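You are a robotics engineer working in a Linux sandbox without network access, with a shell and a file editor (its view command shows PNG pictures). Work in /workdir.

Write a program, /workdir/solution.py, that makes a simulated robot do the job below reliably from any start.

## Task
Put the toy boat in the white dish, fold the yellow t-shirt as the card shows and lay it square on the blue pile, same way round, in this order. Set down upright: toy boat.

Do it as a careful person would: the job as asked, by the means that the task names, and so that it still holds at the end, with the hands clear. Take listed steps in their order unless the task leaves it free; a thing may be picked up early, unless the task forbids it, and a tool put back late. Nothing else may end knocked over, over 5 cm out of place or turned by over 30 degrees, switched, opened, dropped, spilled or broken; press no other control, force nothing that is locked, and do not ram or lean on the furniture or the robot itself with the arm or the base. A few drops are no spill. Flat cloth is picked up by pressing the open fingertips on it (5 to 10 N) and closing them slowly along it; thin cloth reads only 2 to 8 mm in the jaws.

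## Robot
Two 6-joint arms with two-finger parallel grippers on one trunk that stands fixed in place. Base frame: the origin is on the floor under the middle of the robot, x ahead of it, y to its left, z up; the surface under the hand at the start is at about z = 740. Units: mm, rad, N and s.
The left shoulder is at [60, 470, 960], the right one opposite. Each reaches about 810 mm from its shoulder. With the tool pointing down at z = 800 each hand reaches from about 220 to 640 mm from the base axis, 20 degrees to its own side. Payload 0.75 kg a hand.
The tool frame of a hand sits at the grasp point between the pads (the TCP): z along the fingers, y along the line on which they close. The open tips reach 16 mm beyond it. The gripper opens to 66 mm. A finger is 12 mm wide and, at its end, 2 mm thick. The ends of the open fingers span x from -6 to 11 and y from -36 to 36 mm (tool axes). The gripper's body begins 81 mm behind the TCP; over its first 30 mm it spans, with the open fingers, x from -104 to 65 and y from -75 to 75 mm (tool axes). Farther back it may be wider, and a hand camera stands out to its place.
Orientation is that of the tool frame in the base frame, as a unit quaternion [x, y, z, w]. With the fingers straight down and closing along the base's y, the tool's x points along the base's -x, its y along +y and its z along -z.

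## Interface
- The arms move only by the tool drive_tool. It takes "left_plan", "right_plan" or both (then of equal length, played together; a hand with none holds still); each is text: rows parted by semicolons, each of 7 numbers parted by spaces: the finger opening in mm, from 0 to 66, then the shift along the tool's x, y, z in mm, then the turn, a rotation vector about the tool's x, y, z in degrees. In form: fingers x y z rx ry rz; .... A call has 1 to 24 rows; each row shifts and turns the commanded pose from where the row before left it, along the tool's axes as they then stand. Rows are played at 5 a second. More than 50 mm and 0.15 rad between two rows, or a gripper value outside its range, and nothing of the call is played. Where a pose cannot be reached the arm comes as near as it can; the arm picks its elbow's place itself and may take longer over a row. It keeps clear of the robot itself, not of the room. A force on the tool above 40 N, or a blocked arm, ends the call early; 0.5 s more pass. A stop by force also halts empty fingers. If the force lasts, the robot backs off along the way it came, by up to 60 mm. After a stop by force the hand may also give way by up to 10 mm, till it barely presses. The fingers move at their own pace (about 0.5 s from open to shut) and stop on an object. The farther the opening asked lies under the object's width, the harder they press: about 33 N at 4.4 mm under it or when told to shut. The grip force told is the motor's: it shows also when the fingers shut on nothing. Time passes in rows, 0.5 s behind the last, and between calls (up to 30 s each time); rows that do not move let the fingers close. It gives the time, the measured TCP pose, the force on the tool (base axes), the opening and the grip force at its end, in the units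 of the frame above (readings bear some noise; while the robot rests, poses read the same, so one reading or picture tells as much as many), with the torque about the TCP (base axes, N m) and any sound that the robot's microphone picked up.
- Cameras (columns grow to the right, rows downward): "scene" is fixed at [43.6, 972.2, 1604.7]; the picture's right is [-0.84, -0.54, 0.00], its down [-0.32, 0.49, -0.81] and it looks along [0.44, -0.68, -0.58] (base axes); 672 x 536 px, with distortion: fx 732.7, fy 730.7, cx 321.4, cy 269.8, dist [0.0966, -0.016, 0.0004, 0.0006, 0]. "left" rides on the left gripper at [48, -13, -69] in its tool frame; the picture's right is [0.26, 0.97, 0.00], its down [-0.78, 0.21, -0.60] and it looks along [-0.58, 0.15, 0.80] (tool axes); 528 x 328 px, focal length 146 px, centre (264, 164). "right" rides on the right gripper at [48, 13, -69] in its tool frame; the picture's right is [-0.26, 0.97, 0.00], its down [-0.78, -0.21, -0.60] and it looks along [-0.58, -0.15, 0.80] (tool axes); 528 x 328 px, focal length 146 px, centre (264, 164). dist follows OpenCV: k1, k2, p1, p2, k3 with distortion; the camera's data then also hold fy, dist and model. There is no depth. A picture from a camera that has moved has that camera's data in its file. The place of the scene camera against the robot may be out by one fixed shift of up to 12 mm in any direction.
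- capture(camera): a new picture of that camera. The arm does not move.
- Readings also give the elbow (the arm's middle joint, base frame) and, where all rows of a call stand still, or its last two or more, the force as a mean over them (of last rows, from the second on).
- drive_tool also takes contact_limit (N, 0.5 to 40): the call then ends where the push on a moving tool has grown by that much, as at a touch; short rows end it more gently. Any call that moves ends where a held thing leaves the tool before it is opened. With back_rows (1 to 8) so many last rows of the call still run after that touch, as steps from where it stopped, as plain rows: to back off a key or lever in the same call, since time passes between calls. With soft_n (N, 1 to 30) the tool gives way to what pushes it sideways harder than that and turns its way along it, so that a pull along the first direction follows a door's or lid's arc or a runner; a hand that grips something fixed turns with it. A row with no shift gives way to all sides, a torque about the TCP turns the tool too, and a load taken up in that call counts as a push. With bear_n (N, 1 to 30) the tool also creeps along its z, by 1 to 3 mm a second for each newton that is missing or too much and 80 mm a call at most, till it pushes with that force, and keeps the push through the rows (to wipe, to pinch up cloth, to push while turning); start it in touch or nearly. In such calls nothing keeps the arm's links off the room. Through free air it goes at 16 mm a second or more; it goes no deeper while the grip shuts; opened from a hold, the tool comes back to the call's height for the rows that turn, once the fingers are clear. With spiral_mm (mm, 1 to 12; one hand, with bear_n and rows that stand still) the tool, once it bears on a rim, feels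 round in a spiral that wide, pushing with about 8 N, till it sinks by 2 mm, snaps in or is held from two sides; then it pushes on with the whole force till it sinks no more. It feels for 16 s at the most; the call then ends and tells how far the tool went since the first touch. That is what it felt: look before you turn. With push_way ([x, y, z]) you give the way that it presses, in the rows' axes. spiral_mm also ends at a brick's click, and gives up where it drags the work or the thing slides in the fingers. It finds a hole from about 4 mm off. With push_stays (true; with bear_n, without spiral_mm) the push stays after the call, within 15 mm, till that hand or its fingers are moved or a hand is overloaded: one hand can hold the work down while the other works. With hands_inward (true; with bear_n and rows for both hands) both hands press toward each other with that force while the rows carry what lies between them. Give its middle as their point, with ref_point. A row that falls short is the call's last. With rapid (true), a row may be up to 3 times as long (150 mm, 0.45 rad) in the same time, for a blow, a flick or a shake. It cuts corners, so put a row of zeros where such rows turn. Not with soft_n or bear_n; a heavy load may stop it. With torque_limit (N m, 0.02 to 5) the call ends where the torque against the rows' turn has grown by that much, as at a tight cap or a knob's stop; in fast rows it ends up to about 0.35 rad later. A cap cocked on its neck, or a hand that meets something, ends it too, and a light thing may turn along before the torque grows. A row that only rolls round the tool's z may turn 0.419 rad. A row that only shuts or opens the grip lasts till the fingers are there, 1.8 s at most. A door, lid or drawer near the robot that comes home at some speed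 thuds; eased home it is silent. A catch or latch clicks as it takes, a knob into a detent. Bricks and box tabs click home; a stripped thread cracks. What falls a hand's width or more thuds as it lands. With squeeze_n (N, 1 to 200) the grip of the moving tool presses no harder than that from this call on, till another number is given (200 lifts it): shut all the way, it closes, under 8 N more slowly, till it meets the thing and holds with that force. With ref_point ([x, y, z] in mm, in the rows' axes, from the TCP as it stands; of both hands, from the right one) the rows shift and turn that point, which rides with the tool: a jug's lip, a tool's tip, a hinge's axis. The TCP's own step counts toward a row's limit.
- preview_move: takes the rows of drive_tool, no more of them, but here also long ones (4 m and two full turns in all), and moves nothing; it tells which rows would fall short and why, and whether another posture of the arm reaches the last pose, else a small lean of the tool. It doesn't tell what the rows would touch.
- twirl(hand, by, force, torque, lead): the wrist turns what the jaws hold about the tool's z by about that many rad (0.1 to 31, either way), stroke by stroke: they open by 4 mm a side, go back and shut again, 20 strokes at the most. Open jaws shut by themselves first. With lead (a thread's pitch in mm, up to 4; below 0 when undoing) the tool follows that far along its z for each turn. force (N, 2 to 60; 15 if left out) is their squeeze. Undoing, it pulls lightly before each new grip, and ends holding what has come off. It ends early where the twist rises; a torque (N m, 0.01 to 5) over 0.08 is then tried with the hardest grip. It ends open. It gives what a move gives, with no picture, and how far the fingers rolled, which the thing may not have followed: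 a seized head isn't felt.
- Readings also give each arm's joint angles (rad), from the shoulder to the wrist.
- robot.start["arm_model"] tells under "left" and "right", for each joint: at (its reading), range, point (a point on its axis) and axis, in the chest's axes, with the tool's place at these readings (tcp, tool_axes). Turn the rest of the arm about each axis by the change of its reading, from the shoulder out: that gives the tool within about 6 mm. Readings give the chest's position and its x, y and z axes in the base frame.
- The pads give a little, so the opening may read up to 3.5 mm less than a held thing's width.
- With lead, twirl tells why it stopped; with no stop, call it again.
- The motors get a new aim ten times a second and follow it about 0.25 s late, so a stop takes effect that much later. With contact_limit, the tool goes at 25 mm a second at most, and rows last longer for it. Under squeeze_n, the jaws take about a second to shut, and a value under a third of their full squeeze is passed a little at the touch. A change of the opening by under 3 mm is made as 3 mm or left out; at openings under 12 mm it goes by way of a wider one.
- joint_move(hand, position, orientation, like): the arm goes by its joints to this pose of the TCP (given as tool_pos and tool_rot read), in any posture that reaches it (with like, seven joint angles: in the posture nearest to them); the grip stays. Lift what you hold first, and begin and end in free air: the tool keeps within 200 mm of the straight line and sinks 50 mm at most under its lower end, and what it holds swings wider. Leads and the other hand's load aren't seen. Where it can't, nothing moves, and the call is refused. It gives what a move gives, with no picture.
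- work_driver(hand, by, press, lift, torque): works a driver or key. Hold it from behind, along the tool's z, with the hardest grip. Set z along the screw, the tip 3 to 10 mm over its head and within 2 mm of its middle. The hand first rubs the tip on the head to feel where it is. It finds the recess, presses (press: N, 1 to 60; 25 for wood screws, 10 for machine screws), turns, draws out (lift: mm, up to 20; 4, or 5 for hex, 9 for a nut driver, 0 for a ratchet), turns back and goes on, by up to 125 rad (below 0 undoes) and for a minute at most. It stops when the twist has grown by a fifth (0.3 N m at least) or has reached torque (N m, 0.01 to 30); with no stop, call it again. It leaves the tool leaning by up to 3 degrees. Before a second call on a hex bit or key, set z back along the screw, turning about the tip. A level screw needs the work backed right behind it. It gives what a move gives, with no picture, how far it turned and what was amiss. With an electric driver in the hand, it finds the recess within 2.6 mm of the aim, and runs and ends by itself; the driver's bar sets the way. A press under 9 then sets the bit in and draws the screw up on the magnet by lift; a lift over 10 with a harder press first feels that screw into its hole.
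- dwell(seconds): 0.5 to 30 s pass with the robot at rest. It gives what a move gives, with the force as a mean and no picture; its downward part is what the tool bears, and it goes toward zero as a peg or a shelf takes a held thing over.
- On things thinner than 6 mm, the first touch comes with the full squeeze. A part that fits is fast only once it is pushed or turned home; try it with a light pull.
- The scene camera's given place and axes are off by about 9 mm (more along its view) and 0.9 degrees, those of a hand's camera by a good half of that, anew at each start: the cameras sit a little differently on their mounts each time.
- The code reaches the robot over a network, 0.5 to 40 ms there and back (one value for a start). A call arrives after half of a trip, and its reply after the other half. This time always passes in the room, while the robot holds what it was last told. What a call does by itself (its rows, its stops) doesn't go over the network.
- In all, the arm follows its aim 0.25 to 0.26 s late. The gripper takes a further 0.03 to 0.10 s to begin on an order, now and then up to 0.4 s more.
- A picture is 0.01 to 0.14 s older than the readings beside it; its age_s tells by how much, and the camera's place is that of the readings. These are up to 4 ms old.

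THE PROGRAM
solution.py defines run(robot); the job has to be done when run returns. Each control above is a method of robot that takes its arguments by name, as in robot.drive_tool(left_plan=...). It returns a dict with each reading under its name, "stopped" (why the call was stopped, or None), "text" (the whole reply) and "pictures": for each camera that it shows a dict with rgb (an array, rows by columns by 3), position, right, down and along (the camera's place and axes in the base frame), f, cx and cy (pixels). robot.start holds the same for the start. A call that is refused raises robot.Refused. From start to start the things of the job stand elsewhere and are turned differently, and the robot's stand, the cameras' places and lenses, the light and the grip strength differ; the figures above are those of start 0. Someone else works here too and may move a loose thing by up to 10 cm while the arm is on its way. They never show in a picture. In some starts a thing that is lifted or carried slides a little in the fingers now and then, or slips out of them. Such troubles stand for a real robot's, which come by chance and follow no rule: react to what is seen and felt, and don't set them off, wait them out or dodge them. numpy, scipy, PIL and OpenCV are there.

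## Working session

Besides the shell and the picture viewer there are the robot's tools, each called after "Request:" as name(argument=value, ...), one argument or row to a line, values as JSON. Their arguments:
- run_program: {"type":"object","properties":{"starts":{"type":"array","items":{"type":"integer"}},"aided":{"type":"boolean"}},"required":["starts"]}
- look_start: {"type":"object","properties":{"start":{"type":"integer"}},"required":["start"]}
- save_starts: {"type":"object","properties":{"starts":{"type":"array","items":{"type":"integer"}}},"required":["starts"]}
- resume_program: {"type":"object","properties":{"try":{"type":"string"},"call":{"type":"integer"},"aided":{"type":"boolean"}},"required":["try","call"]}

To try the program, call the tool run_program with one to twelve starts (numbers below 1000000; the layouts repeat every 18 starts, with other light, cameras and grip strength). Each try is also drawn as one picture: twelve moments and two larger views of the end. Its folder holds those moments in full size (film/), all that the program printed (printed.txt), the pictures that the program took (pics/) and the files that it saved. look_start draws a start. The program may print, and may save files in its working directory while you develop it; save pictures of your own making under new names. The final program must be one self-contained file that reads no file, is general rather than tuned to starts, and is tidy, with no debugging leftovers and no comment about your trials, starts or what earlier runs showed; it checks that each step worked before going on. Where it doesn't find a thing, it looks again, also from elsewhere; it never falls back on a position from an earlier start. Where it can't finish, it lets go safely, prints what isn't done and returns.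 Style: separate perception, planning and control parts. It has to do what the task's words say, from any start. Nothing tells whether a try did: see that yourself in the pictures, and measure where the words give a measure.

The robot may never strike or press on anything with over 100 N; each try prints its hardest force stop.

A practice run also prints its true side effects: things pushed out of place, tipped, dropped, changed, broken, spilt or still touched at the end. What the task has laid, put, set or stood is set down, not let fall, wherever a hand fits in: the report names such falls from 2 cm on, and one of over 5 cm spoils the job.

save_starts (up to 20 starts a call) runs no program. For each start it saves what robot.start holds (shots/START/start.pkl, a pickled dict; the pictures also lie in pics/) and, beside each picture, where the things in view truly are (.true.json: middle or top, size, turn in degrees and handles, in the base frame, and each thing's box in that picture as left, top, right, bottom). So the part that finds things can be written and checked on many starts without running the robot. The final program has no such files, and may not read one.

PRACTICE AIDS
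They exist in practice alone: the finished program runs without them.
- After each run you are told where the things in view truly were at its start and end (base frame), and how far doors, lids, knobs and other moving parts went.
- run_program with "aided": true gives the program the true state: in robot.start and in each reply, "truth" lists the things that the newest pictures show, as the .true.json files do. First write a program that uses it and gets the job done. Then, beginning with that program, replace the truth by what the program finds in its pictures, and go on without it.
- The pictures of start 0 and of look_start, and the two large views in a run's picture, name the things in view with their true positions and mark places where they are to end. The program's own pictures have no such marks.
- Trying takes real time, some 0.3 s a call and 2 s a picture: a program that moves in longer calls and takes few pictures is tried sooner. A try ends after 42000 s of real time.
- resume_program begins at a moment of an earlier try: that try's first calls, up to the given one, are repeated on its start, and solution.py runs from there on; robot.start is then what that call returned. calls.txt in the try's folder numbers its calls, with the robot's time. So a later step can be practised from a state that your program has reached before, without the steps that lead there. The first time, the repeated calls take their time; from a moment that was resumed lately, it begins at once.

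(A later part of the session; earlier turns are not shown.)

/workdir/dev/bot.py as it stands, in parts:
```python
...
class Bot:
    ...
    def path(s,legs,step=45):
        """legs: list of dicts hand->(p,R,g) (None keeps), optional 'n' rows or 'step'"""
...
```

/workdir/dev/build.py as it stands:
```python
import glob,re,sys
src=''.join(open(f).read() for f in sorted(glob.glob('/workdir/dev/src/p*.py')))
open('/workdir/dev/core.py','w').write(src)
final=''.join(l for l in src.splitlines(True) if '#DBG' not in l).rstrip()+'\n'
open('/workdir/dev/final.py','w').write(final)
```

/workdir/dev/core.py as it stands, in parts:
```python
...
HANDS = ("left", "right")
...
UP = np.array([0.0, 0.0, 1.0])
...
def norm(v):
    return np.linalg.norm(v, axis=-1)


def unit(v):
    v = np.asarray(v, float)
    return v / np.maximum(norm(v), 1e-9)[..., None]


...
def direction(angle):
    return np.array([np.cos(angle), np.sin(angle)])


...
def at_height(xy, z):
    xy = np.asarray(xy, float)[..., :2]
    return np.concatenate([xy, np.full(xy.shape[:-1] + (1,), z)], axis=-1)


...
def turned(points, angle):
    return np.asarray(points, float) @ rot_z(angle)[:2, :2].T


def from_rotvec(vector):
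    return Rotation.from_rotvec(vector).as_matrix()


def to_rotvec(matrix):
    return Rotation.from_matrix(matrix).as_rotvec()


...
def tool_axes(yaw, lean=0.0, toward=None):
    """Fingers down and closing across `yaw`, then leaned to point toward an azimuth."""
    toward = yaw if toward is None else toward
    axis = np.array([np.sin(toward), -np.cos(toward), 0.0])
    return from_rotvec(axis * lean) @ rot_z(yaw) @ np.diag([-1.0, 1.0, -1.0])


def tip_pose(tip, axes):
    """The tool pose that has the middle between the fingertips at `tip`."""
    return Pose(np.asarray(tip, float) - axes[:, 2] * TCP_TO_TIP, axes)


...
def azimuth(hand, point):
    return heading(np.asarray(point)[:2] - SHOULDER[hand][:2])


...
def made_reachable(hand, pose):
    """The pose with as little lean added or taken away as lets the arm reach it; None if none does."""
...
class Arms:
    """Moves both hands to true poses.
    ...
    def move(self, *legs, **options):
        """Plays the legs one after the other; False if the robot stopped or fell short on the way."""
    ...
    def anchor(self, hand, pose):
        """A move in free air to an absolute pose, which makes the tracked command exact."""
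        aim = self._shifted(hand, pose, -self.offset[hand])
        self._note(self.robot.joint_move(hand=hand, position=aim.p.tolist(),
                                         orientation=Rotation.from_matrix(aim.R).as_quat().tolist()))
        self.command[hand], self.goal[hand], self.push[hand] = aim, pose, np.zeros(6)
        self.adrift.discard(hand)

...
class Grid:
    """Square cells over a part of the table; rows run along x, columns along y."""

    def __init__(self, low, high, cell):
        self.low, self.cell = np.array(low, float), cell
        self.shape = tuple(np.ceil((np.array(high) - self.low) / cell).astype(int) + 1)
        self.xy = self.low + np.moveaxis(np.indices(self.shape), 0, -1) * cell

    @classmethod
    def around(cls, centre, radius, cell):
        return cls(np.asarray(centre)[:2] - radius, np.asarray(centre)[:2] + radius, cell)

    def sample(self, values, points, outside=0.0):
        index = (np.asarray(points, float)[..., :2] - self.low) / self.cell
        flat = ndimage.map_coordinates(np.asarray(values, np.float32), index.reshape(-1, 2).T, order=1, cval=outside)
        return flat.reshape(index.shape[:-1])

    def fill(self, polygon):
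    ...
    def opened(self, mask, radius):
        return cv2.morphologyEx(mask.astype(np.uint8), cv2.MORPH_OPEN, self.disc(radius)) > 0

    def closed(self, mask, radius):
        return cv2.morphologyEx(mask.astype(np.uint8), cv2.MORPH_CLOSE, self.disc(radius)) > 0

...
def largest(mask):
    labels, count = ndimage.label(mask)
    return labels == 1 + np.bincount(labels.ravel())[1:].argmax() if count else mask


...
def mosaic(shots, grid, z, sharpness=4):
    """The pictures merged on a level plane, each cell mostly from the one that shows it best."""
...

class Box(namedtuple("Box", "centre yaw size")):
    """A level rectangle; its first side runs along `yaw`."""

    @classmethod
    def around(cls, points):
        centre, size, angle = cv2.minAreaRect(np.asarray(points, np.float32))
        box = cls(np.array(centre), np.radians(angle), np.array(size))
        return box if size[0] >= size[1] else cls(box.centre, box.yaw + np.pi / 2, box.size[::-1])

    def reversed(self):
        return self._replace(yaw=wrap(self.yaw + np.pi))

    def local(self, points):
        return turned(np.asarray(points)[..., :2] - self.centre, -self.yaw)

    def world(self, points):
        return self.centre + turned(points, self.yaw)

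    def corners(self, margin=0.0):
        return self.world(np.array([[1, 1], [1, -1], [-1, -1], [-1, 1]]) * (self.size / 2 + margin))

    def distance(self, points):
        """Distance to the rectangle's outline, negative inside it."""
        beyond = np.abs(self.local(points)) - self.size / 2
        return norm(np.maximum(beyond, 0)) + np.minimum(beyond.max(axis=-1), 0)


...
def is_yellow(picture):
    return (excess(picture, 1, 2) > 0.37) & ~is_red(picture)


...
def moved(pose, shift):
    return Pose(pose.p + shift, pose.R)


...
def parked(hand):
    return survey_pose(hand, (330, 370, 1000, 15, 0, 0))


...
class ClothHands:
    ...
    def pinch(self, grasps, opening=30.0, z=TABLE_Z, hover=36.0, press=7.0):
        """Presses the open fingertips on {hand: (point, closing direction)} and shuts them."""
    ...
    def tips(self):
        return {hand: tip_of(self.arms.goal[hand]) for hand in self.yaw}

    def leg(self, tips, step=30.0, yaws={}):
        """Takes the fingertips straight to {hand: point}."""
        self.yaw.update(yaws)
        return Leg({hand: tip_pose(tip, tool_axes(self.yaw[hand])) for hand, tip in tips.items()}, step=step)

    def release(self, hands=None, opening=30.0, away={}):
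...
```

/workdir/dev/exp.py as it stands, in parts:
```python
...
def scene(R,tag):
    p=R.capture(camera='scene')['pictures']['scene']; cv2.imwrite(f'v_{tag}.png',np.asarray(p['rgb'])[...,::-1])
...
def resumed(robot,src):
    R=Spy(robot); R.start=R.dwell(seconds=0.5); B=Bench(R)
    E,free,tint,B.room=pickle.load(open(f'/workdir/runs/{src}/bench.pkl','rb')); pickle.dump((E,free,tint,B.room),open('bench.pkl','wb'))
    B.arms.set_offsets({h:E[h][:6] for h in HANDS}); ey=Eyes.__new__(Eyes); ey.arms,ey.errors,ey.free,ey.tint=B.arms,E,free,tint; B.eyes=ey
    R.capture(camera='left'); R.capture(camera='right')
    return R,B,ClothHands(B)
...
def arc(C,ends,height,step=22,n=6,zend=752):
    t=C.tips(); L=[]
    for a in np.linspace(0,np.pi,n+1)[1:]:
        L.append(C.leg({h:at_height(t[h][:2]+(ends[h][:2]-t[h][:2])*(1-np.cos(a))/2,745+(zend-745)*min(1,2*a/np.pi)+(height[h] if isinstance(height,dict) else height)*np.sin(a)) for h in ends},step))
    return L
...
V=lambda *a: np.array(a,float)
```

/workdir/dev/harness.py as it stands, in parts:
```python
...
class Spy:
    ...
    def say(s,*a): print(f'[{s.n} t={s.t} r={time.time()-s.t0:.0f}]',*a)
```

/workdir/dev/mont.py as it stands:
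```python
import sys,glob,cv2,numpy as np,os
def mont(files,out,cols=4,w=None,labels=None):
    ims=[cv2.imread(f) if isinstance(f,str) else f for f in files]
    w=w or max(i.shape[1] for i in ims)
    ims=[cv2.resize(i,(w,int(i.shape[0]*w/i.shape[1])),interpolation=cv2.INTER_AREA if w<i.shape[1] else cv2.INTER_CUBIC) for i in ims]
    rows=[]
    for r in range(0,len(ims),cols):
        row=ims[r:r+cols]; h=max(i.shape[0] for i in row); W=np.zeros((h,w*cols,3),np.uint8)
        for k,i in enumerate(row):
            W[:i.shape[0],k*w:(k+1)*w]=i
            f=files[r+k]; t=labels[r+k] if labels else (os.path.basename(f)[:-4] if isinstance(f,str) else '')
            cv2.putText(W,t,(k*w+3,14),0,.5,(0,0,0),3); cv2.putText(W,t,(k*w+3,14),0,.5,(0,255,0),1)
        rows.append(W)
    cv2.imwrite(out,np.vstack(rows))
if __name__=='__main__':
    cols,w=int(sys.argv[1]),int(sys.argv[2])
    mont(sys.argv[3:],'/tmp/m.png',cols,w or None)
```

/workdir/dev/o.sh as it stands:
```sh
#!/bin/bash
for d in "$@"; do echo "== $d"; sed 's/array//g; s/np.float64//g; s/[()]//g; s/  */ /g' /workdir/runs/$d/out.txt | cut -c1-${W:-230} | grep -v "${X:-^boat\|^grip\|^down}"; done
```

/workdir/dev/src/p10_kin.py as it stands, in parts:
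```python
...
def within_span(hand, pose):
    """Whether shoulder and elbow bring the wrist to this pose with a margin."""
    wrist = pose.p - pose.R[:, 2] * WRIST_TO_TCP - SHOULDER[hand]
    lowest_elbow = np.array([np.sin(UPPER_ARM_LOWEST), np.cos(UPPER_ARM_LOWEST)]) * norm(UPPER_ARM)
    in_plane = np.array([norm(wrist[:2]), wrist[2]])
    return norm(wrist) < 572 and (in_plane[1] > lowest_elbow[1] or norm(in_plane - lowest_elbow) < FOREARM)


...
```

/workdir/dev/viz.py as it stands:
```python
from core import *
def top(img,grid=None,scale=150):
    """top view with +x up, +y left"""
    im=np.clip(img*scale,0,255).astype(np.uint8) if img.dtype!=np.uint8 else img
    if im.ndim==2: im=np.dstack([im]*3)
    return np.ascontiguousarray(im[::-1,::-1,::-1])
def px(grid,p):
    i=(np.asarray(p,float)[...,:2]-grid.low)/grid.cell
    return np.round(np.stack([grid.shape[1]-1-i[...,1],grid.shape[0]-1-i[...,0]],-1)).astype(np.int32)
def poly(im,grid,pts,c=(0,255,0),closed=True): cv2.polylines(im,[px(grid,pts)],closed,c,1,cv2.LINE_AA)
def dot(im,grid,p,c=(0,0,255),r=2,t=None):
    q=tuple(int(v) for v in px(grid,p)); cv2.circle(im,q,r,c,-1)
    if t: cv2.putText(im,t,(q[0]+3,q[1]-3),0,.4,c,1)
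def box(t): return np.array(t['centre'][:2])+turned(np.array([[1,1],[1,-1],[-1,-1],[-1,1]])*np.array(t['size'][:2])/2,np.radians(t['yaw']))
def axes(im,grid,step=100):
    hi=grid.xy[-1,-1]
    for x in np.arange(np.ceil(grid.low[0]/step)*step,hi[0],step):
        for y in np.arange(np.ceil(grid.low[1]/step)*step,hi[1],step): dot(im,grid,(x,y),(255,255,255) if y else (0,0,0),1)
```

View /tmp/m.png

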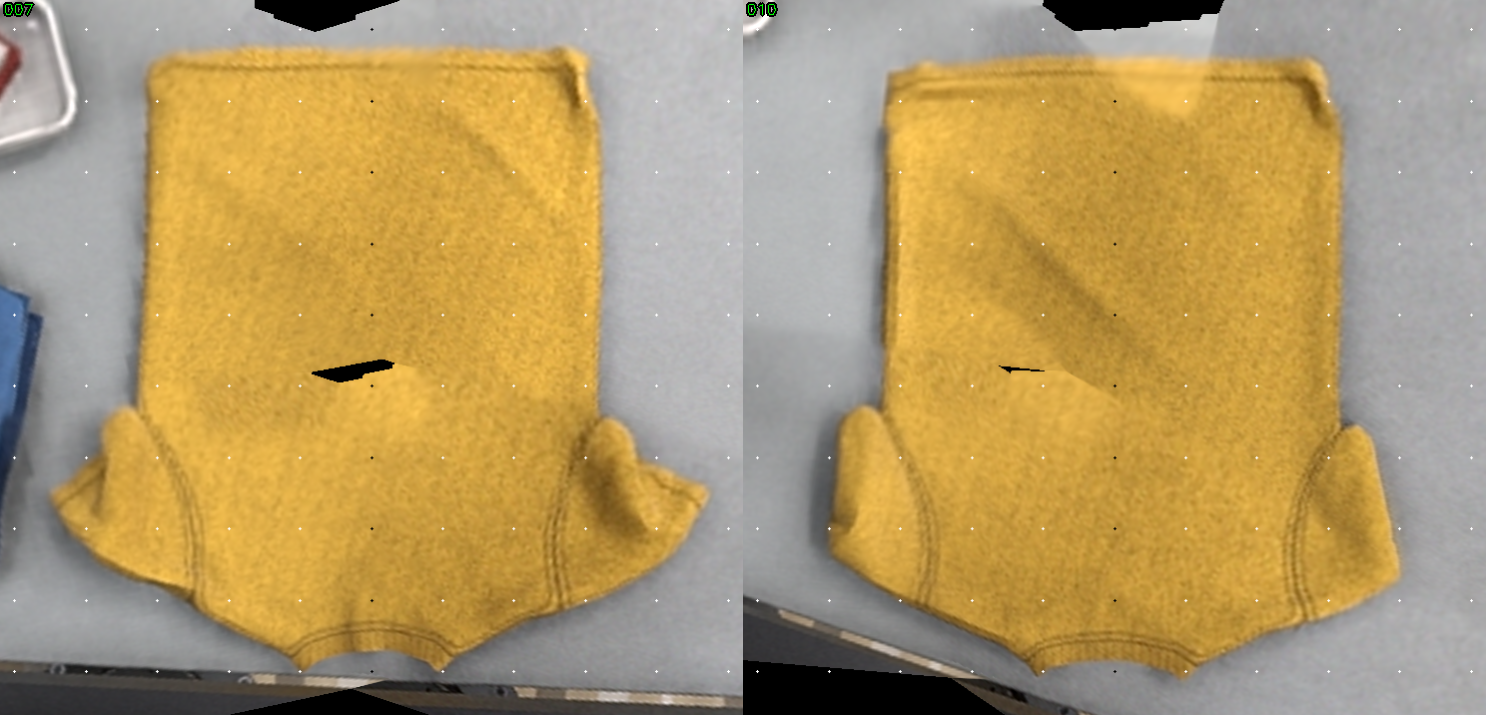

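```bash
cd /workdir; python3 - <<'E'
import re
p='dev/src/p45_find.py'; s=open(p).read()
old=s[s.index('class Box('):s.index('    @classmethod\n    def around')]
s=s.replace(old,'''class Placed:
    """Converts between the table's axes and those of a thing with a `centre` and a `yaw`."""

    def local(self, points):
        return turned(np.asarray(points)[..., :2] - self.centre, -self.yaw)

    def world(self, points):
        return self.centre + turned(points, self.yaw)


class Frame(Placed, namedtuple("Frame", "centre yaw")):
    """Level axes."""


class Box(Placed, namedtuple("Box", "centre yaw size")):
    """A level rectangle; its first side runs along `yaw`."""

''')
s=s.replace('''    def local(self, points):
        return turned(np.asarray(points)[..., :2] - self.centre, -self.yaw)

    def world(self, points):
        return self.centre + turned(points, self.yaw)

    def corners''','''    def corners''')
open(p,'w').write(s)
E
cat > dev/src/p47_shirt.py <<'E'
# ======================================================================================
# Perception: the yellow shirt
# ======================================================================================
# The shirt's frame has its origin between the collar's tips; u runs to the hem, v to the left.

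LENGTH, HALF_WIDTH, ARMPIT = 432.0, 158.0, 185.0
CLOTH = Grid((60, -620), (780, 520), 2.0)


def traced(corners, spacing=10.0):
    """Evenly spaced points along a polyline."""
    corners = np.asarray(corners, float)
    way = np.concatenate([[0], np.cumsum(norm(np.diff(corners, axis=0)))])
    at = np.linspace(0, way[-1], int(way[-1] / spacing) + 2)
    return np.column_stack([np.interp(at, way, corners[:, k]) for k in (0, 1)])


def mirrored(points):
    return np.asarray(points, float) * [1, -1]


HALF_COLLAR = traced([(13, 0), (10, 25), (1, 49), (15, 65)], 5)
COLLAR = np.vstack([HALF_COLLAR, mirrored(HALF_COLLAR)])
SHOULDER_SEAM = traced([(20, 75), (30, 100), (42, 130)])
SIDE_SEAM = traced([(ARMPIT + 20, HALF_WIDTH), (LENGTH - 30, HALF_WIDTH)])
HEM = traced([(LENGTH, -130), (LENGTH, 130)])
FLAT_OUTLINE = np.vstack([COLLAR, SHOULDER_SEAM, mirrored(SHOULDER_SEAM), SIDE_SEAM, mirrored(SIDE_SEAM), HEM])


class Cloth:
    """The yellow shirt as seen from above."""

    def __init__(self, shots, room, z):
        self.picture, quality = mosaic(shots, CLOTH, z)
        self.seen = quality > 0
        self.yellow = is_yellow(self.picture) & self.seen & (room.card.distance(CLOTH.xy) > 0)
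        self.mask = ndimage.binary_fill_holes(largest(CLOTH.closed(CLOTH.opened(self.yellow, 3), 4)))
        self.depth_map = CLOTH.depth(self.mask)
        self.points = CLOTH.xy[self.mask]

    def depth(self, points):
        return CLOTH.sample(self.depth_map, points, -500.0)

    def fit(self, outline, guess):
        """The frame near `guess` that lays the outline's points best onto the cloth's edge."""
        def misses(x):
            return self.depth(Frame(x[:2], x[2] / 200).world(outline))

        x = np.append(guess.centre, guess.yaw * 200)
        for scale in (25.0, 8.0, 3.0):
            x = least_squares(misses, x, loss="cauchy", f_scale=scale, diff_step=None,
                              jac=lambda x: np.array([misses(x + h) - misses(x - h) for h in np.eye(3)]).T / 2).x
        return Frame(x[:2], x[2] / 200)

    def farthest(self, way, among=None, band=18.0):
        """A point just inside the cloth where it reaches out farthest in a direction."""
        points = self.points if among is None else self.points[among]
        reach = points @ unit(way)
        tip = points[np.argmax(reach)]
        return points[(reach > reach.max() - band) & (norm(points - tip) < 2.5 * band)].mean(axis=0)


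E
python3 dev/build.py
cat >> dev/exp.py <<'E'
RUN=int(os.getcwd().split('/')[-1].split('_')[0]) if '_start' in os.getcwd() else 0
def show(R,tag,cl,S,B,marks=(),lines=()):
    G=Grid((120,-520),(720,420),1.5); m,q=mosaic(S,G,cl.z if hasattr(cl,'z') else 750); im=top(m,scale=170); axes(im,G); t=R.truth.get('yellow t-shirt')
    if t:
        for i,p in enumerate(t['own_corners']): dot(im,G,p,t=str(i))
        dot(im,G,t['neck'],t='n')
    for p in marks: dot(im,G,p,(255,0,0),3)
    for L in lines:
        for p in L: dot(im,G,p,(0,150,0),1)
    cv2.imwrite(f'm_{tag}.png',im); import copy; slim=[]
    for s in S:
        s=copy.copy(s); s.colour=s.colour.astype(np.float16); s.free=s.free.astype(np.float16); slim.append(s)
    pickle.dump((slim,t,B.room),open(f's_{tag}.pkl','wb'))
    R.say(tag,*[(t or {}).get(k) for k in('own_corners','neck','top_z')])
def load(f):
    S,t,room=pickle.load(open(f'/workdir/runs/{f}.pkl','rb'))
    for s in S: s.colour=s.colour.astype(np.float32); s.free=s.free.astype(np.float32)
    return S,t,room
E
cat > dev/fold1.py <<'E'
from exp import *
HALF=91.
class Fold:
    def __init__(s,R,B,C,F): s.R,s.B,s.C,s.A,s.F=R,B,C,B.arms,F
    def W(s,u,v,z=None):
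        p=s.F.world(V(u,v)); return p if z is None else at_height(p,z)
    def D(s,u,v): return at_height(turned(V(u,v),s.F.yaw),0)
    def look(s,tag,outline=None,us=(70,320),z=750):
        S=[]
        for u in us: S+=s.B.look({'right':s.W(u,0,745.)},400,s.F.yaw)
        s.cl=Cloth(S,s.B.room,z); s.cl.z=z
        if outline is not None: s.F=s.cl.fit(outline,s.F)
        s.uv=s.F.local(s.cl.points); rows=[(u,s.uv[np.abs(s.uv[:,0]-u)<4,1]) for u in range(40,440,40)]
        s.R.say('frame',s.F.centre,np.degrees(s.F.yaw).round(1),' '.join('%d:%d/%d'%(u,v.max(),v.min()) for u,v in rows if len(v)),'len',s.uv[np.abs(s.uv[:,1])<60,0].max().round())
        show(s.R,tag,s.cl,S,s.B,lines=[s.F.world(traced([(0,v),(432,v)])) for v in(-HALF,HALF)]+([s.F.world(outline)] if outline is not None else []))
    def lay(s,grasps,drag,slope=1.0):
        C,A=s.C,s.A; C.pinch(grasps); t=C.tips(); w=norm(t['left']-t['right'])/2+3; mid=(t['left']+t['right'])/2
        T=lambda u,z:{'left':s.W(u,w,z),'right':s.W(u,-w,z)}
        A.move(C.leg({h:t[h]+V(-30,0,50) for h in t},25),C.leg(T(150,1100),40,{'left':s.F.yaw-0.9,'right':s.F.yaw+0.3}),C.leg(T(10-drag,1205),36),C.leg(T(-10-drag,1190),12))
        s.R.say('hang',A.tip('left'),A.tip('right'))
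        A.move(C.leg(T(-5-drag,1170),20),C.leg(T(365-drag,780),36),C.leg(T(390,765),25),C.leg(T(415,747),20))
        C.release(opening=24,away={'left':s.D(8,8),'right':s.D(8,-8)})
    def sleeve(s,k):
        return s.F.local(s.cl.farthest(s.D(-0.3,k)[:2],s.uv[:,0]<ARMPIT+10))
    def corner(s,k):
        return s.F.local(s.cl.farthest(s.D(1,k)[:2],band=26))
    def flap(s,moves):
        C=s.C; s.R.say('flap',moves)
        C.pinch({h:(s.W(*a),s.F.yaw+np.pi/2) for h,(a,b,_) in moves.items()})
        s.A.move(*arc(C,{h:s.W(*b) for h,(a,b,_) in moves.items()},{h:m[2] for h,m in moves.items()},zend=753))
        C.release(opening=24,away={h:s.D(0,10*np.sign(b[1]-a[1])) for h,(a,b,_) in moves.items()})
    def sides(s,order):
        left=np.vstack([COLLAR,SHOULDER_SEAM,SIDE_SEAM,HEM[HEM[:,1]>-60]])
        if order=='sleeve':
            a=s.sleeve(-1); s.flap({'right':(a,V(a[0],-2*HALF-a[1]),0.72*(-a[1]-HALF))}); s.look('r1',left)
            a=s.corner(-1); s.flap({'right':(a,V(414,-36),30)}); s.look('r2',left)
        else:
            a=s.corner(-1); s.flap({'right':(a,V(a[0]-22,-2*HALF-a[1]-4),42)}); s.look('r1',left)
            a=s.sleeve(-1); s.flap({'right':(a,V(a[0]-5,-2*HALF-a[1]),0.72*(-a[1]-HALF))}); s.look('r2',left)
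        a,b=s.sleeve(1),s.corner(1)
        s.flap({'right':(a,V(a[0],2*HALF-a[1]),0.72*(a[1]-HALF)),'left':(b,V(b[0],2*HALF-b[1]),42)})
        s.look('l',np.vstack([COLLAR,HEM[np.abs(HEM[:,1])<60]]+[traced([(60,v),(400,v)],20) for v in(-HALF,HALF)]))
    def hem(s,closing,peak=150):
        C,A=s.C,s.A; a,b=s.corner(1),s.corner(-1); s.R.say('hem',a,b)
        C.pinch({'left':(s.W(*a),s.F.yaw+closing),'right':(s.W(*b),s.F.yaw-closing)},opening=40)
        w=(a[1]-b[1])/2; T=lambda u,z:{'left':s.W(u,w,z),'right':s.W(u,-w,z)}; u0=(a[0]+b[0])/2; u1=42
        A.move(C.leg(T(u0-15,770),15),C.leg(T(u0-150,740+peak),25),C.leg(T(u1+150,740+peak),25)); scene(s.R,'mid')
        A.move(C.leg(T(u1+20,785),25),C.leg(T(u1,762),12))
        C.release(opening=24,away={'left':s.D(-10,0),'right':s.D(-10,0)})
        s.look('h',us=(70,),z=760); scene(s.R,'h')
E
cat > solution.py <<'E'
import sys; sys.path.insert(0,'/workdir/dev')
from fold1 import *
def run(robot):
    R,B,C=resumed(robot,'006_start6'); k=(RUN-12)%3; R.say('variant',k,time.time())
    f=Fold(R,B,C,Frame(V(246,-286),np.radians(37)))
    try:
        f.lay({'left':(V(566,-26),np.radians(64)),'right':(V(649,-293),np.radians(-26))},[0,70,70][k])
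        f.look('lay',FLAT_OUTLINE,z=745)
        f.sides(['sleeve','sleeve','corner'][k])
        f.hem([0.0,0.8,0.0][k])
    except Exception: traceback.print_exc(file=sys.stdout)
    R.say('end',time.time())
E
cd dev; python3 - <<'E'
from exp import *
import core,__main__
for f,F in(('007_start6/s_lay',Frame(V(220,-120),0.2)),('010_start6/s_lay',Frame(V(250,-280),0.2))):
    S,t,room=load(f); t0=time.time(); c=Cloth(S,room,745); F=c.fit(FLAT_OUTLINE,F); print(F,np.abs(c.depth(F.world(FLAT_OUTLINE))).mean(),time.time()-t0, F.local(c.farthest(turned(V(1,1),F.yaw),band=26)))
E
```

```text
Frame(centre=array([ 198.2, -142.7]), yaw=np.float64(0.048693485751063526)) 1.137122 0.2651047706604004 [411.4 140. ]
Frame(centre=array([ 220.3, -290.8]), yaw=np.float64(0.3273886558421353)) 1.2765672 0.25852489471435547 [409.  140.6]
```

Request:
resume_program(
  try="010_start6",
  call=132,
  aided=true,
)

```text
start 6: the program ran to its end; ended at 285 s after 75 calls; force stops 0; side effects: child tee is still touched; picture: runs/012_start6/film.png
truly, at the start (base frame, mm): toy boat middle [507.0, -210.0, 757.0], turned 146.0 degrees; white dish top [580.0, 152.0, 745.0], turned -73.0 degrees; yellow t-shirt middle [397.0, -60.0, 768.0], its own corners (two of the hem, then the upper outer ends) [[341.0, -26.0, 742.0], [346.0, -118.0, 742.0], [369.0, -152.0, 741.0], [376.0, 31.0, 741.0]], the middle of its top edge [489.0, -105.0, 742.0], 20% lying open; folded blue t-shirt middle [350.0, 206.0, 771.0], turned -94.0 degrees; folded blue t-shirt middle [348.0, 194.0, 750.0], turned -96.0 degrees
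truly, at the end (base frame, mm): toy boat middle [582.0, 150.0, 762.0], turned 150.0 degrees; white dish top [580.0, 152.0, 745.0], turned -73.0 degrees; yellow t-shirt middle [394.0, -198.0, 781.0], its own corners (two of the hem, then the upper outer ends) [[395.0, -186.0, 869.0], [450.0, -208.0, 850.0], [376.0, -270.0, 750.0], [361.0, -214.0, 775.0]], the middle of its top edge [297.0, -304.0, 742.0], 26% lying open; folded blue t-shirt middle [350.0, 206.0, 771.0], turned -94.0 degrees; folded blue t-shirt middle [348.0, 194.0, 750.0], turned -96.0 degrees; white dish middle [580.0, 152.0, 751.0], turned -73.0 degrees; folding card middle [869.0, -105.0, 872.0], turned -91.0 degrees
```

Request:
resume_program(
  try="010_start6",
  call=132,
  aided=true,
)

```text
start 6: the program ran to its end; ended at 289 s after 75 calls; force stops 0; side effects: child tee is still touched; picture: runs/013_start6/film.png
truly, at the start (base frame, mm): toy boat middle [507.0, -210.0, 757.0], turned 146.0 degrees; white dish top [580.0, 152.0, 745.0], turned -73.0 degrees; yellow t-shirt middle [397.0, -60.0, 768.0], its own corners (two of the hem, then the upper outer ends) [[341.0, -26.0, 742.0], [346.0, -118.0, 742.0], [369.0, -152.0, 741.0], [376.0, 31.0, 741.0]], the middle of its top edge [489.0, -105.0, 742.0], 20% lying open; folded blue t-shirt middle [350.0, 206.0, 771.0], turned -94.0 degrees; folded blue t-shirt middle [348.0, 194.0, 750.0], turned -96.0 degrees
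truly, at the end (base frame, mm): toy boat middle [582.0, 150.0, 762.0], turned 150.0 degrees; white dish top [580.0, 152.0, 745.0], turned -73.0 degrees; yellow t-shirt middle [373.0, -186.0, 784.0], its own corners (two of the hem, then the upper outer ends) [[386.0, -154.0, 886.0], [448.0, -190.0, 876.0], [355.0, -265.0, 761.0], [240.0, -129.0, 742.0]], the middle of its top edge [281.0, -288.0, 742.0], 35% lying open; folded blue t-shirt middle [350.0, 206.0, 771.0], turned -94.0 degrees; folded blue t-shirt middle [348.0, 194.0, 750.0], turned -96.0 degrees; white dish middle [580.0, 152.0, 751.0], turned -73.0 degrees; folding card middle [869.0, -105.0, 872.0], turned -91.0 degrees
```

```bash
cd /workdir; X='hover\|pressed' dev/o.sh 012_start6 013_start6
```

```text
== 012_start6
[3 t=174.6 r=3] variant 0 1798954742.7015917
 shut 189.2 'left', 1.8, [ 1.3, -7.7, 7.9] 'right', 3.6, [4. , 3.6, 2.8]
[14 t=194.1 r=232] hang [ 153.9 -178.6 1186.2] [ 326.1 -401.6 1189. ]
[24 t=208.9 r=333] frame [ 273.4 -309.2] 41.8 40:131/-138 80:197/-190 120:208/-196 160:196/-189 200:160/-159 240:145/-159 280:159/-159 320:158/-158 360:158/-159 400:160/-153 len 435.0
[24 t=208.9 r=334] lay [[470.0, 87.0, 743.0], [682.0, -145.0, 747.0], [452.0, -351.0, 741.0], [233.0, -83.0, 741.0]] [272.0, -300.0, 742.0] 770.0
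[24 t=208.9 r=334] flap {'right': [ 86.6, -182.7], [86.6, 0.7], 66.0151375628193}
 shut 216.5 'right', 2.2, [-0.8, 0.8, 1.2]
[38 t=226.5 r=453] frame [ 280.8 -321. ] 43.3 40:131/-72 80:197/-76 120:210/-79 160:202/-83 200:160/-90 240:134/-93 280:158/-100 320:156/-119 360:156/-137 400:157/-140 len 428.0
[38 t=226.5 r=453] r1 [[469.0, 80.0, 748.0], [665.0, -164.0, 747.0], [355.0, -283.0, 752.0], [231.0, -86.0, 741.0]] [280.0, -312.0, 742.0] 775.0
[38 t=226.5 r=453] flap {'right': [ 396.2, -119.9], [414., -36.], 30}
 shut 238.3 'right', 4.0, [5.4, 4.1, 5.7]
[52 t=248.8 r=680] frame [ 293.6 -321.5] 45.5 40:137/-70 80:199/-76 120:214/-80 160:203/-84 200:161/-85 240:151/-86 280:158/-83 320:156/-76 360:156/-74 400:157/-78 len 442.0
[52 t=248.8 r=680] r2 [[463.0, 87.0, 748.0], [637.0, -86.0, 744.0], [371.0, -278.0, 753.0], [232.0, -86.0, 741.0]] [291.0, -311.0, 742.0] 773.0
[52 t=248.8 r=680] flap {'right': [105.8, 201.7], [105.8, -19.7], 79.71262697018578, 'left': [412.3, 142.7], [412.3, 39.3], 42}
TEXT ached as far as the arm can: row 8 row 8: the arm would meet the robot's body; short by 18.0 mm and 0.0 rad
left joints allow a turn about the tool's z of: [4.538, -1.396]
right joints allow a turn about the tool's z of: [2.618, -3.316]
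chest position: [0.2, 0.0, 960.0]
chest axes: [[1.0, 0.0, 0.0], [0.0, 1.0, 0.0], [0.0, 0.0, 1.0]]
TEXT roached as far as the arm can: row 2 row 2: the arm would meet the robot's body; short by 5.0 mm and 0.0 rad
left joints allow a turn about the tool's z of: [4.538, -1.396]
right joints allow a turn about the tool's z of: [2.618, 0.0]
chest position: [0.2, 0.0, 960.0]
chest axes: [[1.0, 0.0, 0.0], [0.0, 1.0, 0.0], [0.0, 0.0, 1.0]]
TEXT oached as far as the arm can: row 1 row 1: the arm would meet the robot's body; short by 9.0 mm and 0.0 rad
left joints allow a turn about the tool's z of: [4.538, -1.396]
right joints allow a turn about the tool's z of: [2.618, 0.0]
chest position: [0.2, 0.0, 960.0]
chest axes: [[1.0, 0.0, 0.0], [0.0, 1.0, 0.0], [0.0, 0.0, 1.0]]
 shut 256.1 'right', 1.4, [ 3.3, -1.4, 26.2] 'left', 4.0, [ 3.1, -1.4, 4.6]
[67 t=268.9 r=944] frame [ 287. -310.3] 44.5 40:79/-73 80:82/-80 120:82/-84 160:80/-86 200:79/-90 240:77/-93 280:76/-90 320:74/-84 360:69/-85 400:55/-90 len 440.0
[67 t=268.9 r=944] l [[547.0, -3.0, 766.0], [640.0, -92.0, 743.0], [366.0, -274.0, 750.0], [354.0, -217.0, 775.0]] [285.0, -302.0, 742.0] 779.0
[67 t=268.9 r=944] hem [412.2 40. ] [411.1 -65.8]
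 shut 281.4 'left', 2.8, [ -7.6, -14.7, 5.9] 'right', 4.0, [6.9, 3.3, 8.9]
UNREACHABLE {'left': [ 294.1, -229.1, 785. ], [ 0., 0., -1.]}
Traceback most recent call last:
 File "solution.py", line 10, in run
 f.hem[0.0,0.8,0.0][k]
 ~~~~~^^^^^^^^^^^^^^^^^^
 File "/workdir/dev/fold1.py", line 48, in hem
 A.moveC.legTu1+20,785,25,C.legTu1,762,12
 ~~~~~~^^^^^^^^^^^^^^^^^^^^^^^^^^^^^^^^^^^^^^^^^^^^
 File "/workdir/dev/core.py", line 281, in move
 rows = self._interpolatelegs, "rapid" in options
 File "/workdir/dev/core.py", line 266, in _interpolate
 starts, ends, grips = dictposes, self._in_reachleg.poses, {**grips, **leg.grips}
 ~~~~~~~~~~~~~~^^^^^^^^^^^
 File "/workdir/dev/core.py", line 258, in _in_reach
 raise OutOfReach"a move would leave the arms' reach"
core.OutOfReach: a move would leave the arms' reach
[75 t=284.9 r=1149] end 1798955889.4565787
== 013_start6
[3 t=174.6 r=2] variant 1 1798956095.7523663
 shut 188.9 'left', 1.8, [ 1.7, -7.3, 8. ] 'right', 3.6, [3.8, 3.4, 3.1]
[14 t=194.3 r=205] hang [ 97.6 -222. 1184.6] [ 269.8 -445.3 1190.8]
[24 t=209.5 r=334] frame [ 272.1 -307.1] 41.9 40:129/-142 80:192/-198 120:184/-201 160:166/-196 200:156/-158 240:142/-157 280:159/-158 320:158/-157 360:157/-158 400:158/-153 len 431.0
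[24 t=209.5 r=334] lay [[466.0, 88.0, 743.0], [681.0, -143.0, 745.0], [454.0, -360.0, 741.0], [221.0, -148.0, 743.0]] [272.0, -296.0, 742.0] 764.0
[24 t=209.5 r=334] flap {'right': [ 92.1, -190.5], [92.1, 8.5], 71.66395098289755}
 shut 216.9 'right', 2.8, [-0.5, 0.9, 1.3]
[38 t=227.3 r=467] frame [ 278.3 -314.6] 42.7 40:126/-72 80:196/-76 120:186/-78 160:169/-77 200:157/-86 240:143/-91 280:158/-99 320:156/-108 360:156/-113 400:158/-121 len 426.0
[38 t=227.3 r=467] r1 [[466.0, 82.0, 748.0], [646.0, -110.0, 765.0], [336.0, -276.0, 759.0], [222.0, -150.0, 741.0]] [278.0, -304.0, 742.0] 774.0
[38 t=227.3 r=467] flap {'right': [ 407.2, -110.4], [414., -36.], 30}
 shut 239.3 'right', 4.8, [3.6, 5.8, 6.8]
[52 t=253.1 r=725] frame [ 281. -313.7] 42.5 40:134/-72 80:196/-79 120:185/-82 160:170/-84 200:159/-84 240:156/-84 280:158/-80 320:156/-76 360:156/-66 400:156/-41 len 435.0
[52 t=253.1 r=725] r2 [[472.0, 83.0, 747.0], [600.0, -39.0, 760.0], [351.0, -272.0, 760.0], [222.0, -150.0, 742.0]] [281.0, -304.0, 742.0] 775.0
[52 t=253.1 r=725] flap {'right': [ 85.1, 186.4], [85.1, -4.4], 68.6757114204413, 'left': [411.4, 141.1], [411.4, 40.9], 42}
TEXT roached as far as the arm can: row 8 row 8: the arm would meet the robot's body; short by 25.0 mm and 0.017 rad
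left joints allow a turn about the tool's z of: [4.363, -1.571]
right joints allow a turn about the tool's z of: [2.618, -3.316]
chest position: [0.2, 0.0, 960.0]
chest axes: [[1.0, 0.0, 0.0], [0.0, 1.0, 0.0], [0.0, 0.0, 1.0]]
TEXT roached as far as the arm can: row 3 row 3: the arm would meet the robot's body; short by 11.0 mm and 0.0 rad
left joints allow a turn about the tool's z of: [4.363, -1.571]
right joints allow a turn about the tool's z of: [1.571, 0.0]
chest position: [0.2, 0.0, 960.0]
chest axes: [[1.0, 0.0, 0.0], [0.0, 1.0, 0.0], [0.0, 0.0, 1.0]]
TEXT roached as far as the arm can: row 1 row 1: the arm would meet the robot's body; short by 7.0 mm and 0.0 rad
left joints allow a turn about the tool's z of: [4.363, -1.571]
right joints allow a turn about the tool's z of: [1.571, 0.0]
chest position: [0.2, 0.0, 960.0]
chest axes: [[1.0, 0.0, 0.0], [0.0, 1.0, 0.0], [0.0, 0.0, 1.0]]
 shut 264.3 'right', 0.0, [ 5.8, -0.6, 32.8] 'left', 2.8, [ 2.1, -0.4, 4.2]
[67 t=276.6 r=923] frame [ 276. -293.2] 40.3 40:113/-82 80:169/-90 120:178/-94 160:157/-96 200:101/-96 240:125/-95 280:110/-91 320:98/-82 360:92/-70 400:83/-46 len 430.0
[67 t=276.6 r=923] l [[549.0, 11.0, 756.0], [604.0, -42.0, 759.0], [352.0, -267.0, 761.0], [240.0, -129.0, 742.0]] [278.0, -290.0, 742.0] 779.0
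[67 t=276.6 r=923] hem [407.2 65.2] [412.1 -40. ]
 shut 285.4 'left', 3.6, [ 1.5, -7.8, 8.5] 'right', 4.2, [4.3, 6.4, 8. ]
UNREACHABLE {'left': [ 274. , -225.9, 762. ], [ 0., 0., -1.]}
Traceback most recent call last:
 File "solution.py", line 10, in run
 f.hem[0.0,0.8,0.0][k]
 ~~~~~^^^^^^^^^^^^^^^^^^
 File "/workdir/dev/fold1.py", line 48, in hem
 A.moveC.legTu1+20,785,25,C.legTu1,762,12
 ~~~~~~^^^^^^^^^^^^^^^^^^^^^^^^^^^^^^^^^^^^^^^^^^^^
 File "/workdir/dev/core.py", line 281, in move
 rows = self._interpolatelegs, "rapid" in options
 File "/workdir/dev/core.py", line 266, in _interpolate
 starts, ends, grips = dictposes, self._in_reachleg.poses, {**grips, **leg.grips}
 ~~~~~~~~~~~~~~^^^^^^^^^^^
 File "/workdir/dev/core.py", line 258, in _in_reach
 raise OutOfReach"a move would leave the arms' reach"
core.OutOfReach: a move would leave the arms' reach
[75 t=289.1 r=1077] end 1798957170.574172
```

```bash
cd /workdir; cat > dev/mm.py <<'E'
import sys,cv2,glob,os
sys.path.insert(0,'/workdir/dev')
from mont import mont
cols,w,x0=int(sys.argv[1]),int(sys.argv[2]),int(sys.argv[3]); fs=[];ims=[]
for a in sys.argv[4:]:
    for f in sorted(glob.glob('/workdir/runs/'+a),key=lambda f:(os.path.dirname(f),os.path.getmtime(f))):
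        im=cv2.imread(f); n=os.path.basename(f)
        im=im[:,x0:] if n.startswith('m_') else im[100:480,250:672] if n.startswith('v_') else im
        ims.append(im); fs.append(f.split('runs/')[1].replace('start','s').replace('.png',''))
mont(ims,'/tmp/m.png',cols,w,fs)
E
python3 dev/mm.py 4 420 170 012_start6/m_{lay,r1,r2,l}.png 013_start6/m_{lay,r1,r2,l}.png 012_start6/v_mid.png 013_start6/v_mid.png
```

```text
(no output)
```

View /tmp/m.png

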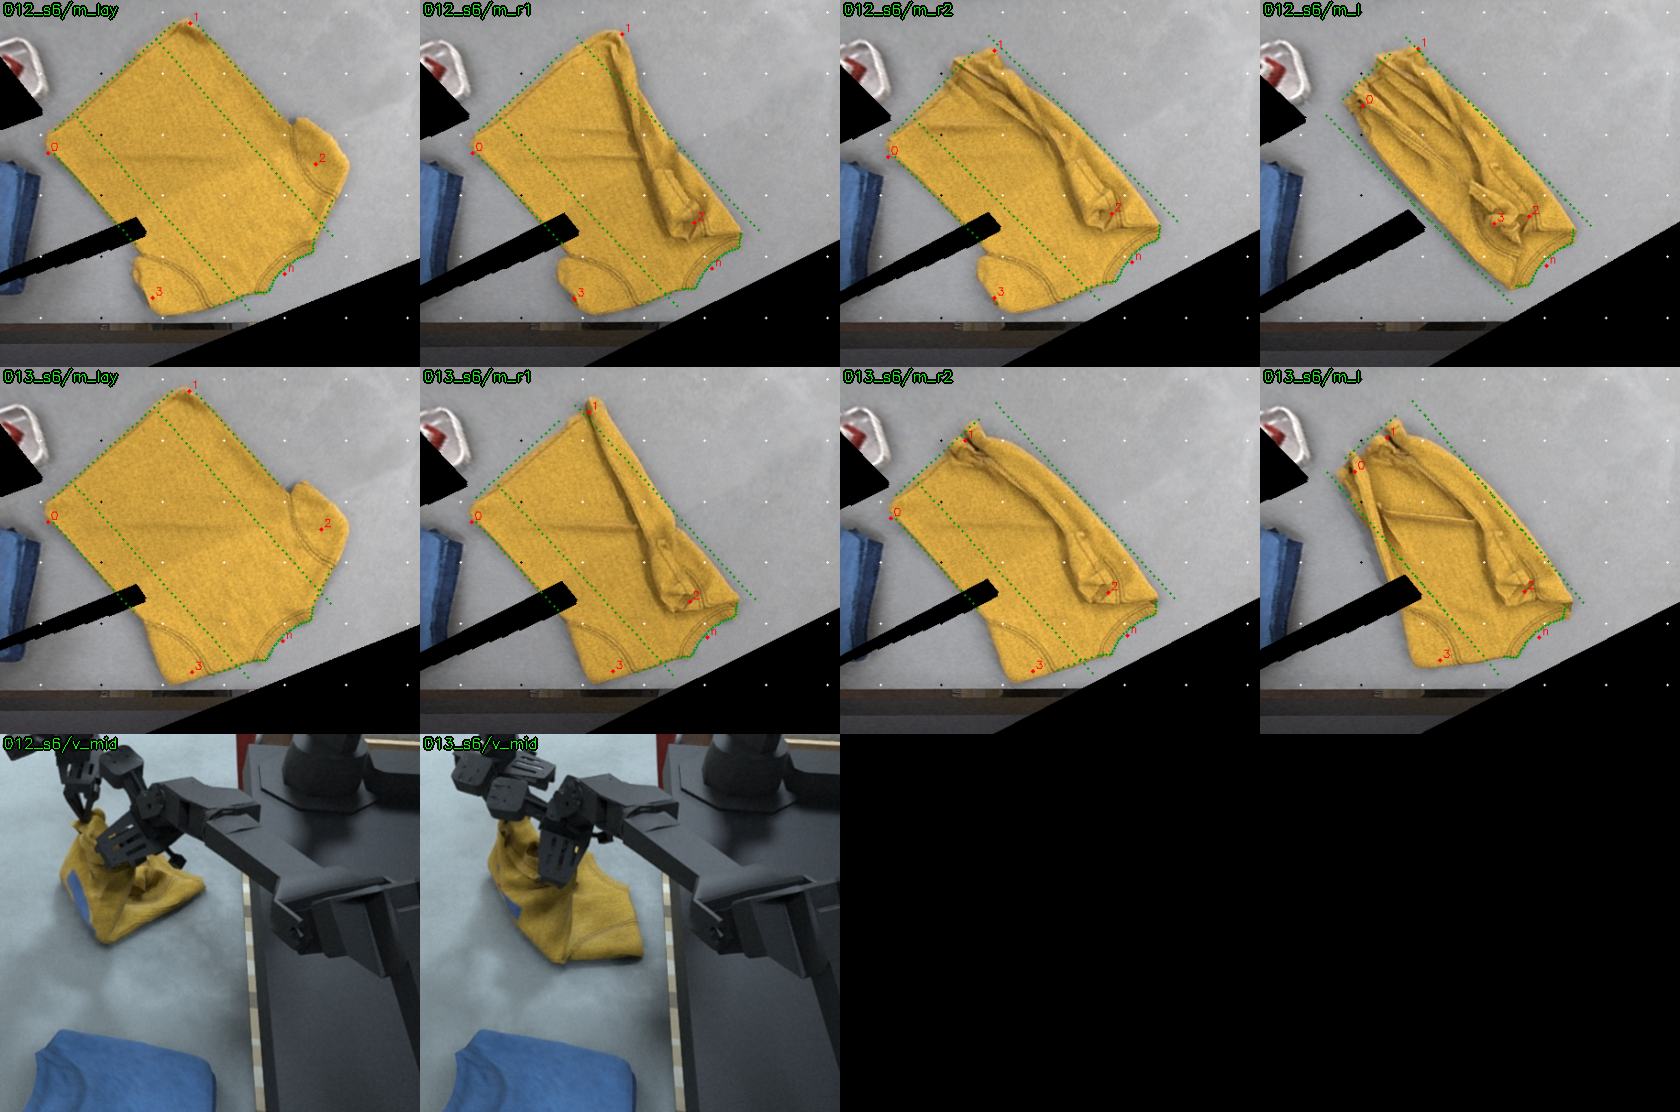

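```bash
cd /workdir; cat > solution.py <<'E'
import sys,re; sys.path.insert(0,'/workdir/dev')
from exp import *
def run(robot):
    R=Spy(robot); A=Arms(R)
    for h in HANDS: A.anchor(h,parked(h))
    first=True
    for h,ys in(('right',(-420,-300,-200,-60,40)),('left',(-150,0,200,400))):
      for y in ys:
       for z in (740,790,860):
        out=[]
        for dyaw,lean in((0,0),(-0.7,0),(0.7,0),(1.5,0),(-1.5,0),(0,0.4)):
            c=A.command[h]; rows=[]; xs=np.arange(280,70,-10); P=[]
            for x in xs:
                p=V(x,y,z); az=azimuth(h,V(220,y)); q=tip_pose(p,tool_axes(az+dyaw)); q=made_reachable(h,q) or q
                if lean: q=tip_pose(p,from_rotvec(V(0,lean,0))@q.R)
                P.append(q)
            for q in [moved(P[0],UP*100)]+P:
                rows.append('30 %.2f %.2f %.2f %.3f %.3f %.3f'%(*(c.R.T@(q.p-c.p)),*np.degrees(to_rotvec(c.R.T@q.R)))); c=q
            t=R.preview_move(**{h+'_plan':';'.join(rows)})['text']
            if first and 'body' in t: print(t[:900]); first=False
            m=re.search(r'row (\d+)[^\n]{0,60}',t)
            out.append('%s/%s: %s'%(dyaw,lean,'ok' if not m else '%d %s'%(xs[max(int(m.group(1))-2,0)],'B' if 'body' in t else m.group(0)[6:40])))
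        print(h,y,z,' | '.join(out))
E
```

```text
(no output)
```

Request:
run_program(
  starts=[6],
  aided=true,
)

```text
start 6: the program crashed; ended at 3 s after 2 calls; force stops 0; side effects: none; picture: runs/014_start6/film.png
truly, at the start (base frame, mm): toy boat middle [507.0, -210.0, 757.0], turned 146.0 degrees; white dish top [580.0, 152.0, 745.0], turned -73.0 degrees; yellow t-shirt middle [397.0, -60.0, 768.0], its own corners (two of the hem, then the upper outer ends) [[341.0, -26.0, 742.0], [346.0, -118.0, 742.0], [369.0, -152.0, 741.0], [376.0, 31.0, 741.0]], the middle of its top edge [489.0, -105.0, 742.0], 20% lying open; folded blue t-shirt middle [350.0, 206.0, 771.0], turned -94.0 degrees; folded blue t-shirt middle [348.0, 194.0, 750.0], turned -96.0 degrees
truly, at the end (base frame, mm): toy boat middle [507.0, -210.0, 757.0], turned 146.0 degrees; white dish top [580.0, 152.0, 745.0], turned -73.0 degrees; yellow t-shirt middle [397.0, -60.0, 768.0], its own corners (two of the hem, then the upper outer ends) [[341.0, -26.0, 742.0], [346.0, -118.0, 742.0], [369.0, -152.0, 741.0], [376.0, 31.0, 741.0]], the middle of its top edge [489.0, -105.0, 742.0], 20% lying open; folded blue t-shirt middle [350.0, 206.0, 771.0], turned -94.0 degrees; folded blue t-shirt middle [348.0, 194.0, 750.0], turned -96.0 degrees; white dish middle [580.0, 152.0, 751.0], turned -73.0 degrees
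Traceback (most recent call last):
  File "solution.py", line 14, in run
    p=V(x,y,z); az=azimuth(h,V(220,y)); q=tip_pose(p,tool_axes(az+dyaw)); q=made_reachable(h,q) or q
                                                                            ~~~~~~~~~~~~~~^^^^^
  File "/workdir/dev/core.py", line 177, in made_reachable
    straight_wrist = within_span(hand, pose) and inverse(hand, pose)[4] < 1.2
                                                 ~~~~~~~~~~~~~~~~~~~^^^
TypeError: 'NoneType' object is not subscriptable
```

```bash
cd /workdir; cat runs/014_start6/out.txt | cut -c1-260; tail -5 runs/014_start6/printed.txt
```

```text
                                                                            ~~~~~~~~~~~~~~^^^^^
  File "/workdir/dev/core.py", line 177, in made_reachable
    straight_wrist = within_span(hand, pose) and inverse(hand, pose)[4] < 1.2
                                                 ~~~~~~~~~~~~~~~~~~~^^^
TypeError: 'NoneType' object is not subscriptable
```

```bash
cd /workdir; sed -i 's/return norm(wrist) < 572 and/return 60 < norm(wrist) < 572 and/' dev/src/p10_kin.py; python3 dev/build.py
```

```text
(no output)
```

Request:
run_program(
  starts=[6],
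  aided=true,
)

```text
start 6: the program ran to its end; ended at 6 s after 164 calls; force stops 0; side effects: none; picture: runs/015_start6/film.png
truly, at the start (base frame, mm): toy boat middle [507.0, -210.0, 757.0], turned 146.0 degrees; white dish top [580.0, 152.0, 745.0], turned -73.0 degrees; yellow t-shirt middle [397.0, -60.0, 768.0], its own corners (two of the hem, then the upper outer ends) [[341.0, -26.0, 742.0], [346.0, -118.0, 742.0], [369.0, -152.0, 741.0], [376.0, 31.0, 741.0]], the middle of its top edge [489.0, -105.0, 742.0], 20% lying open; folded blue t-shirt middle [350.0, 206.0, 771.0], turned -94.0 degrees; folded blue t-shirt middle [348.0, 194.0, 750.0], turned -96.0 degrees
truly, at the end (base frame, mm): toy boat middle [507.0, -210.0, 757.0], turned 146.0 degrees; white dish top [580.0, 152.0, 745.0], turned -73.0 degrees; yellow t-shirt middle [397.0, -60.0, 768.0], its own corners (two of the hem, then the upper outer ends) [[341.0, -26.0, 742.0], [346.0, -118.0, 742.0], [369.0, -152.0, 741.0], [376.0, 31.0, 741.0]], the middle of its top edge [489.0, -105.0, 742.0], 20% lying open; folded blue t-shirt middle [350.0, 206.0, 771.0], turned -94.0 degrees; folded blue t-shirt middle [348.0, 194.0, 750.0], turned -96.0 degrees; white dish middle [580.0, 152.0, 751.0], turned -73.0 degrees
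```

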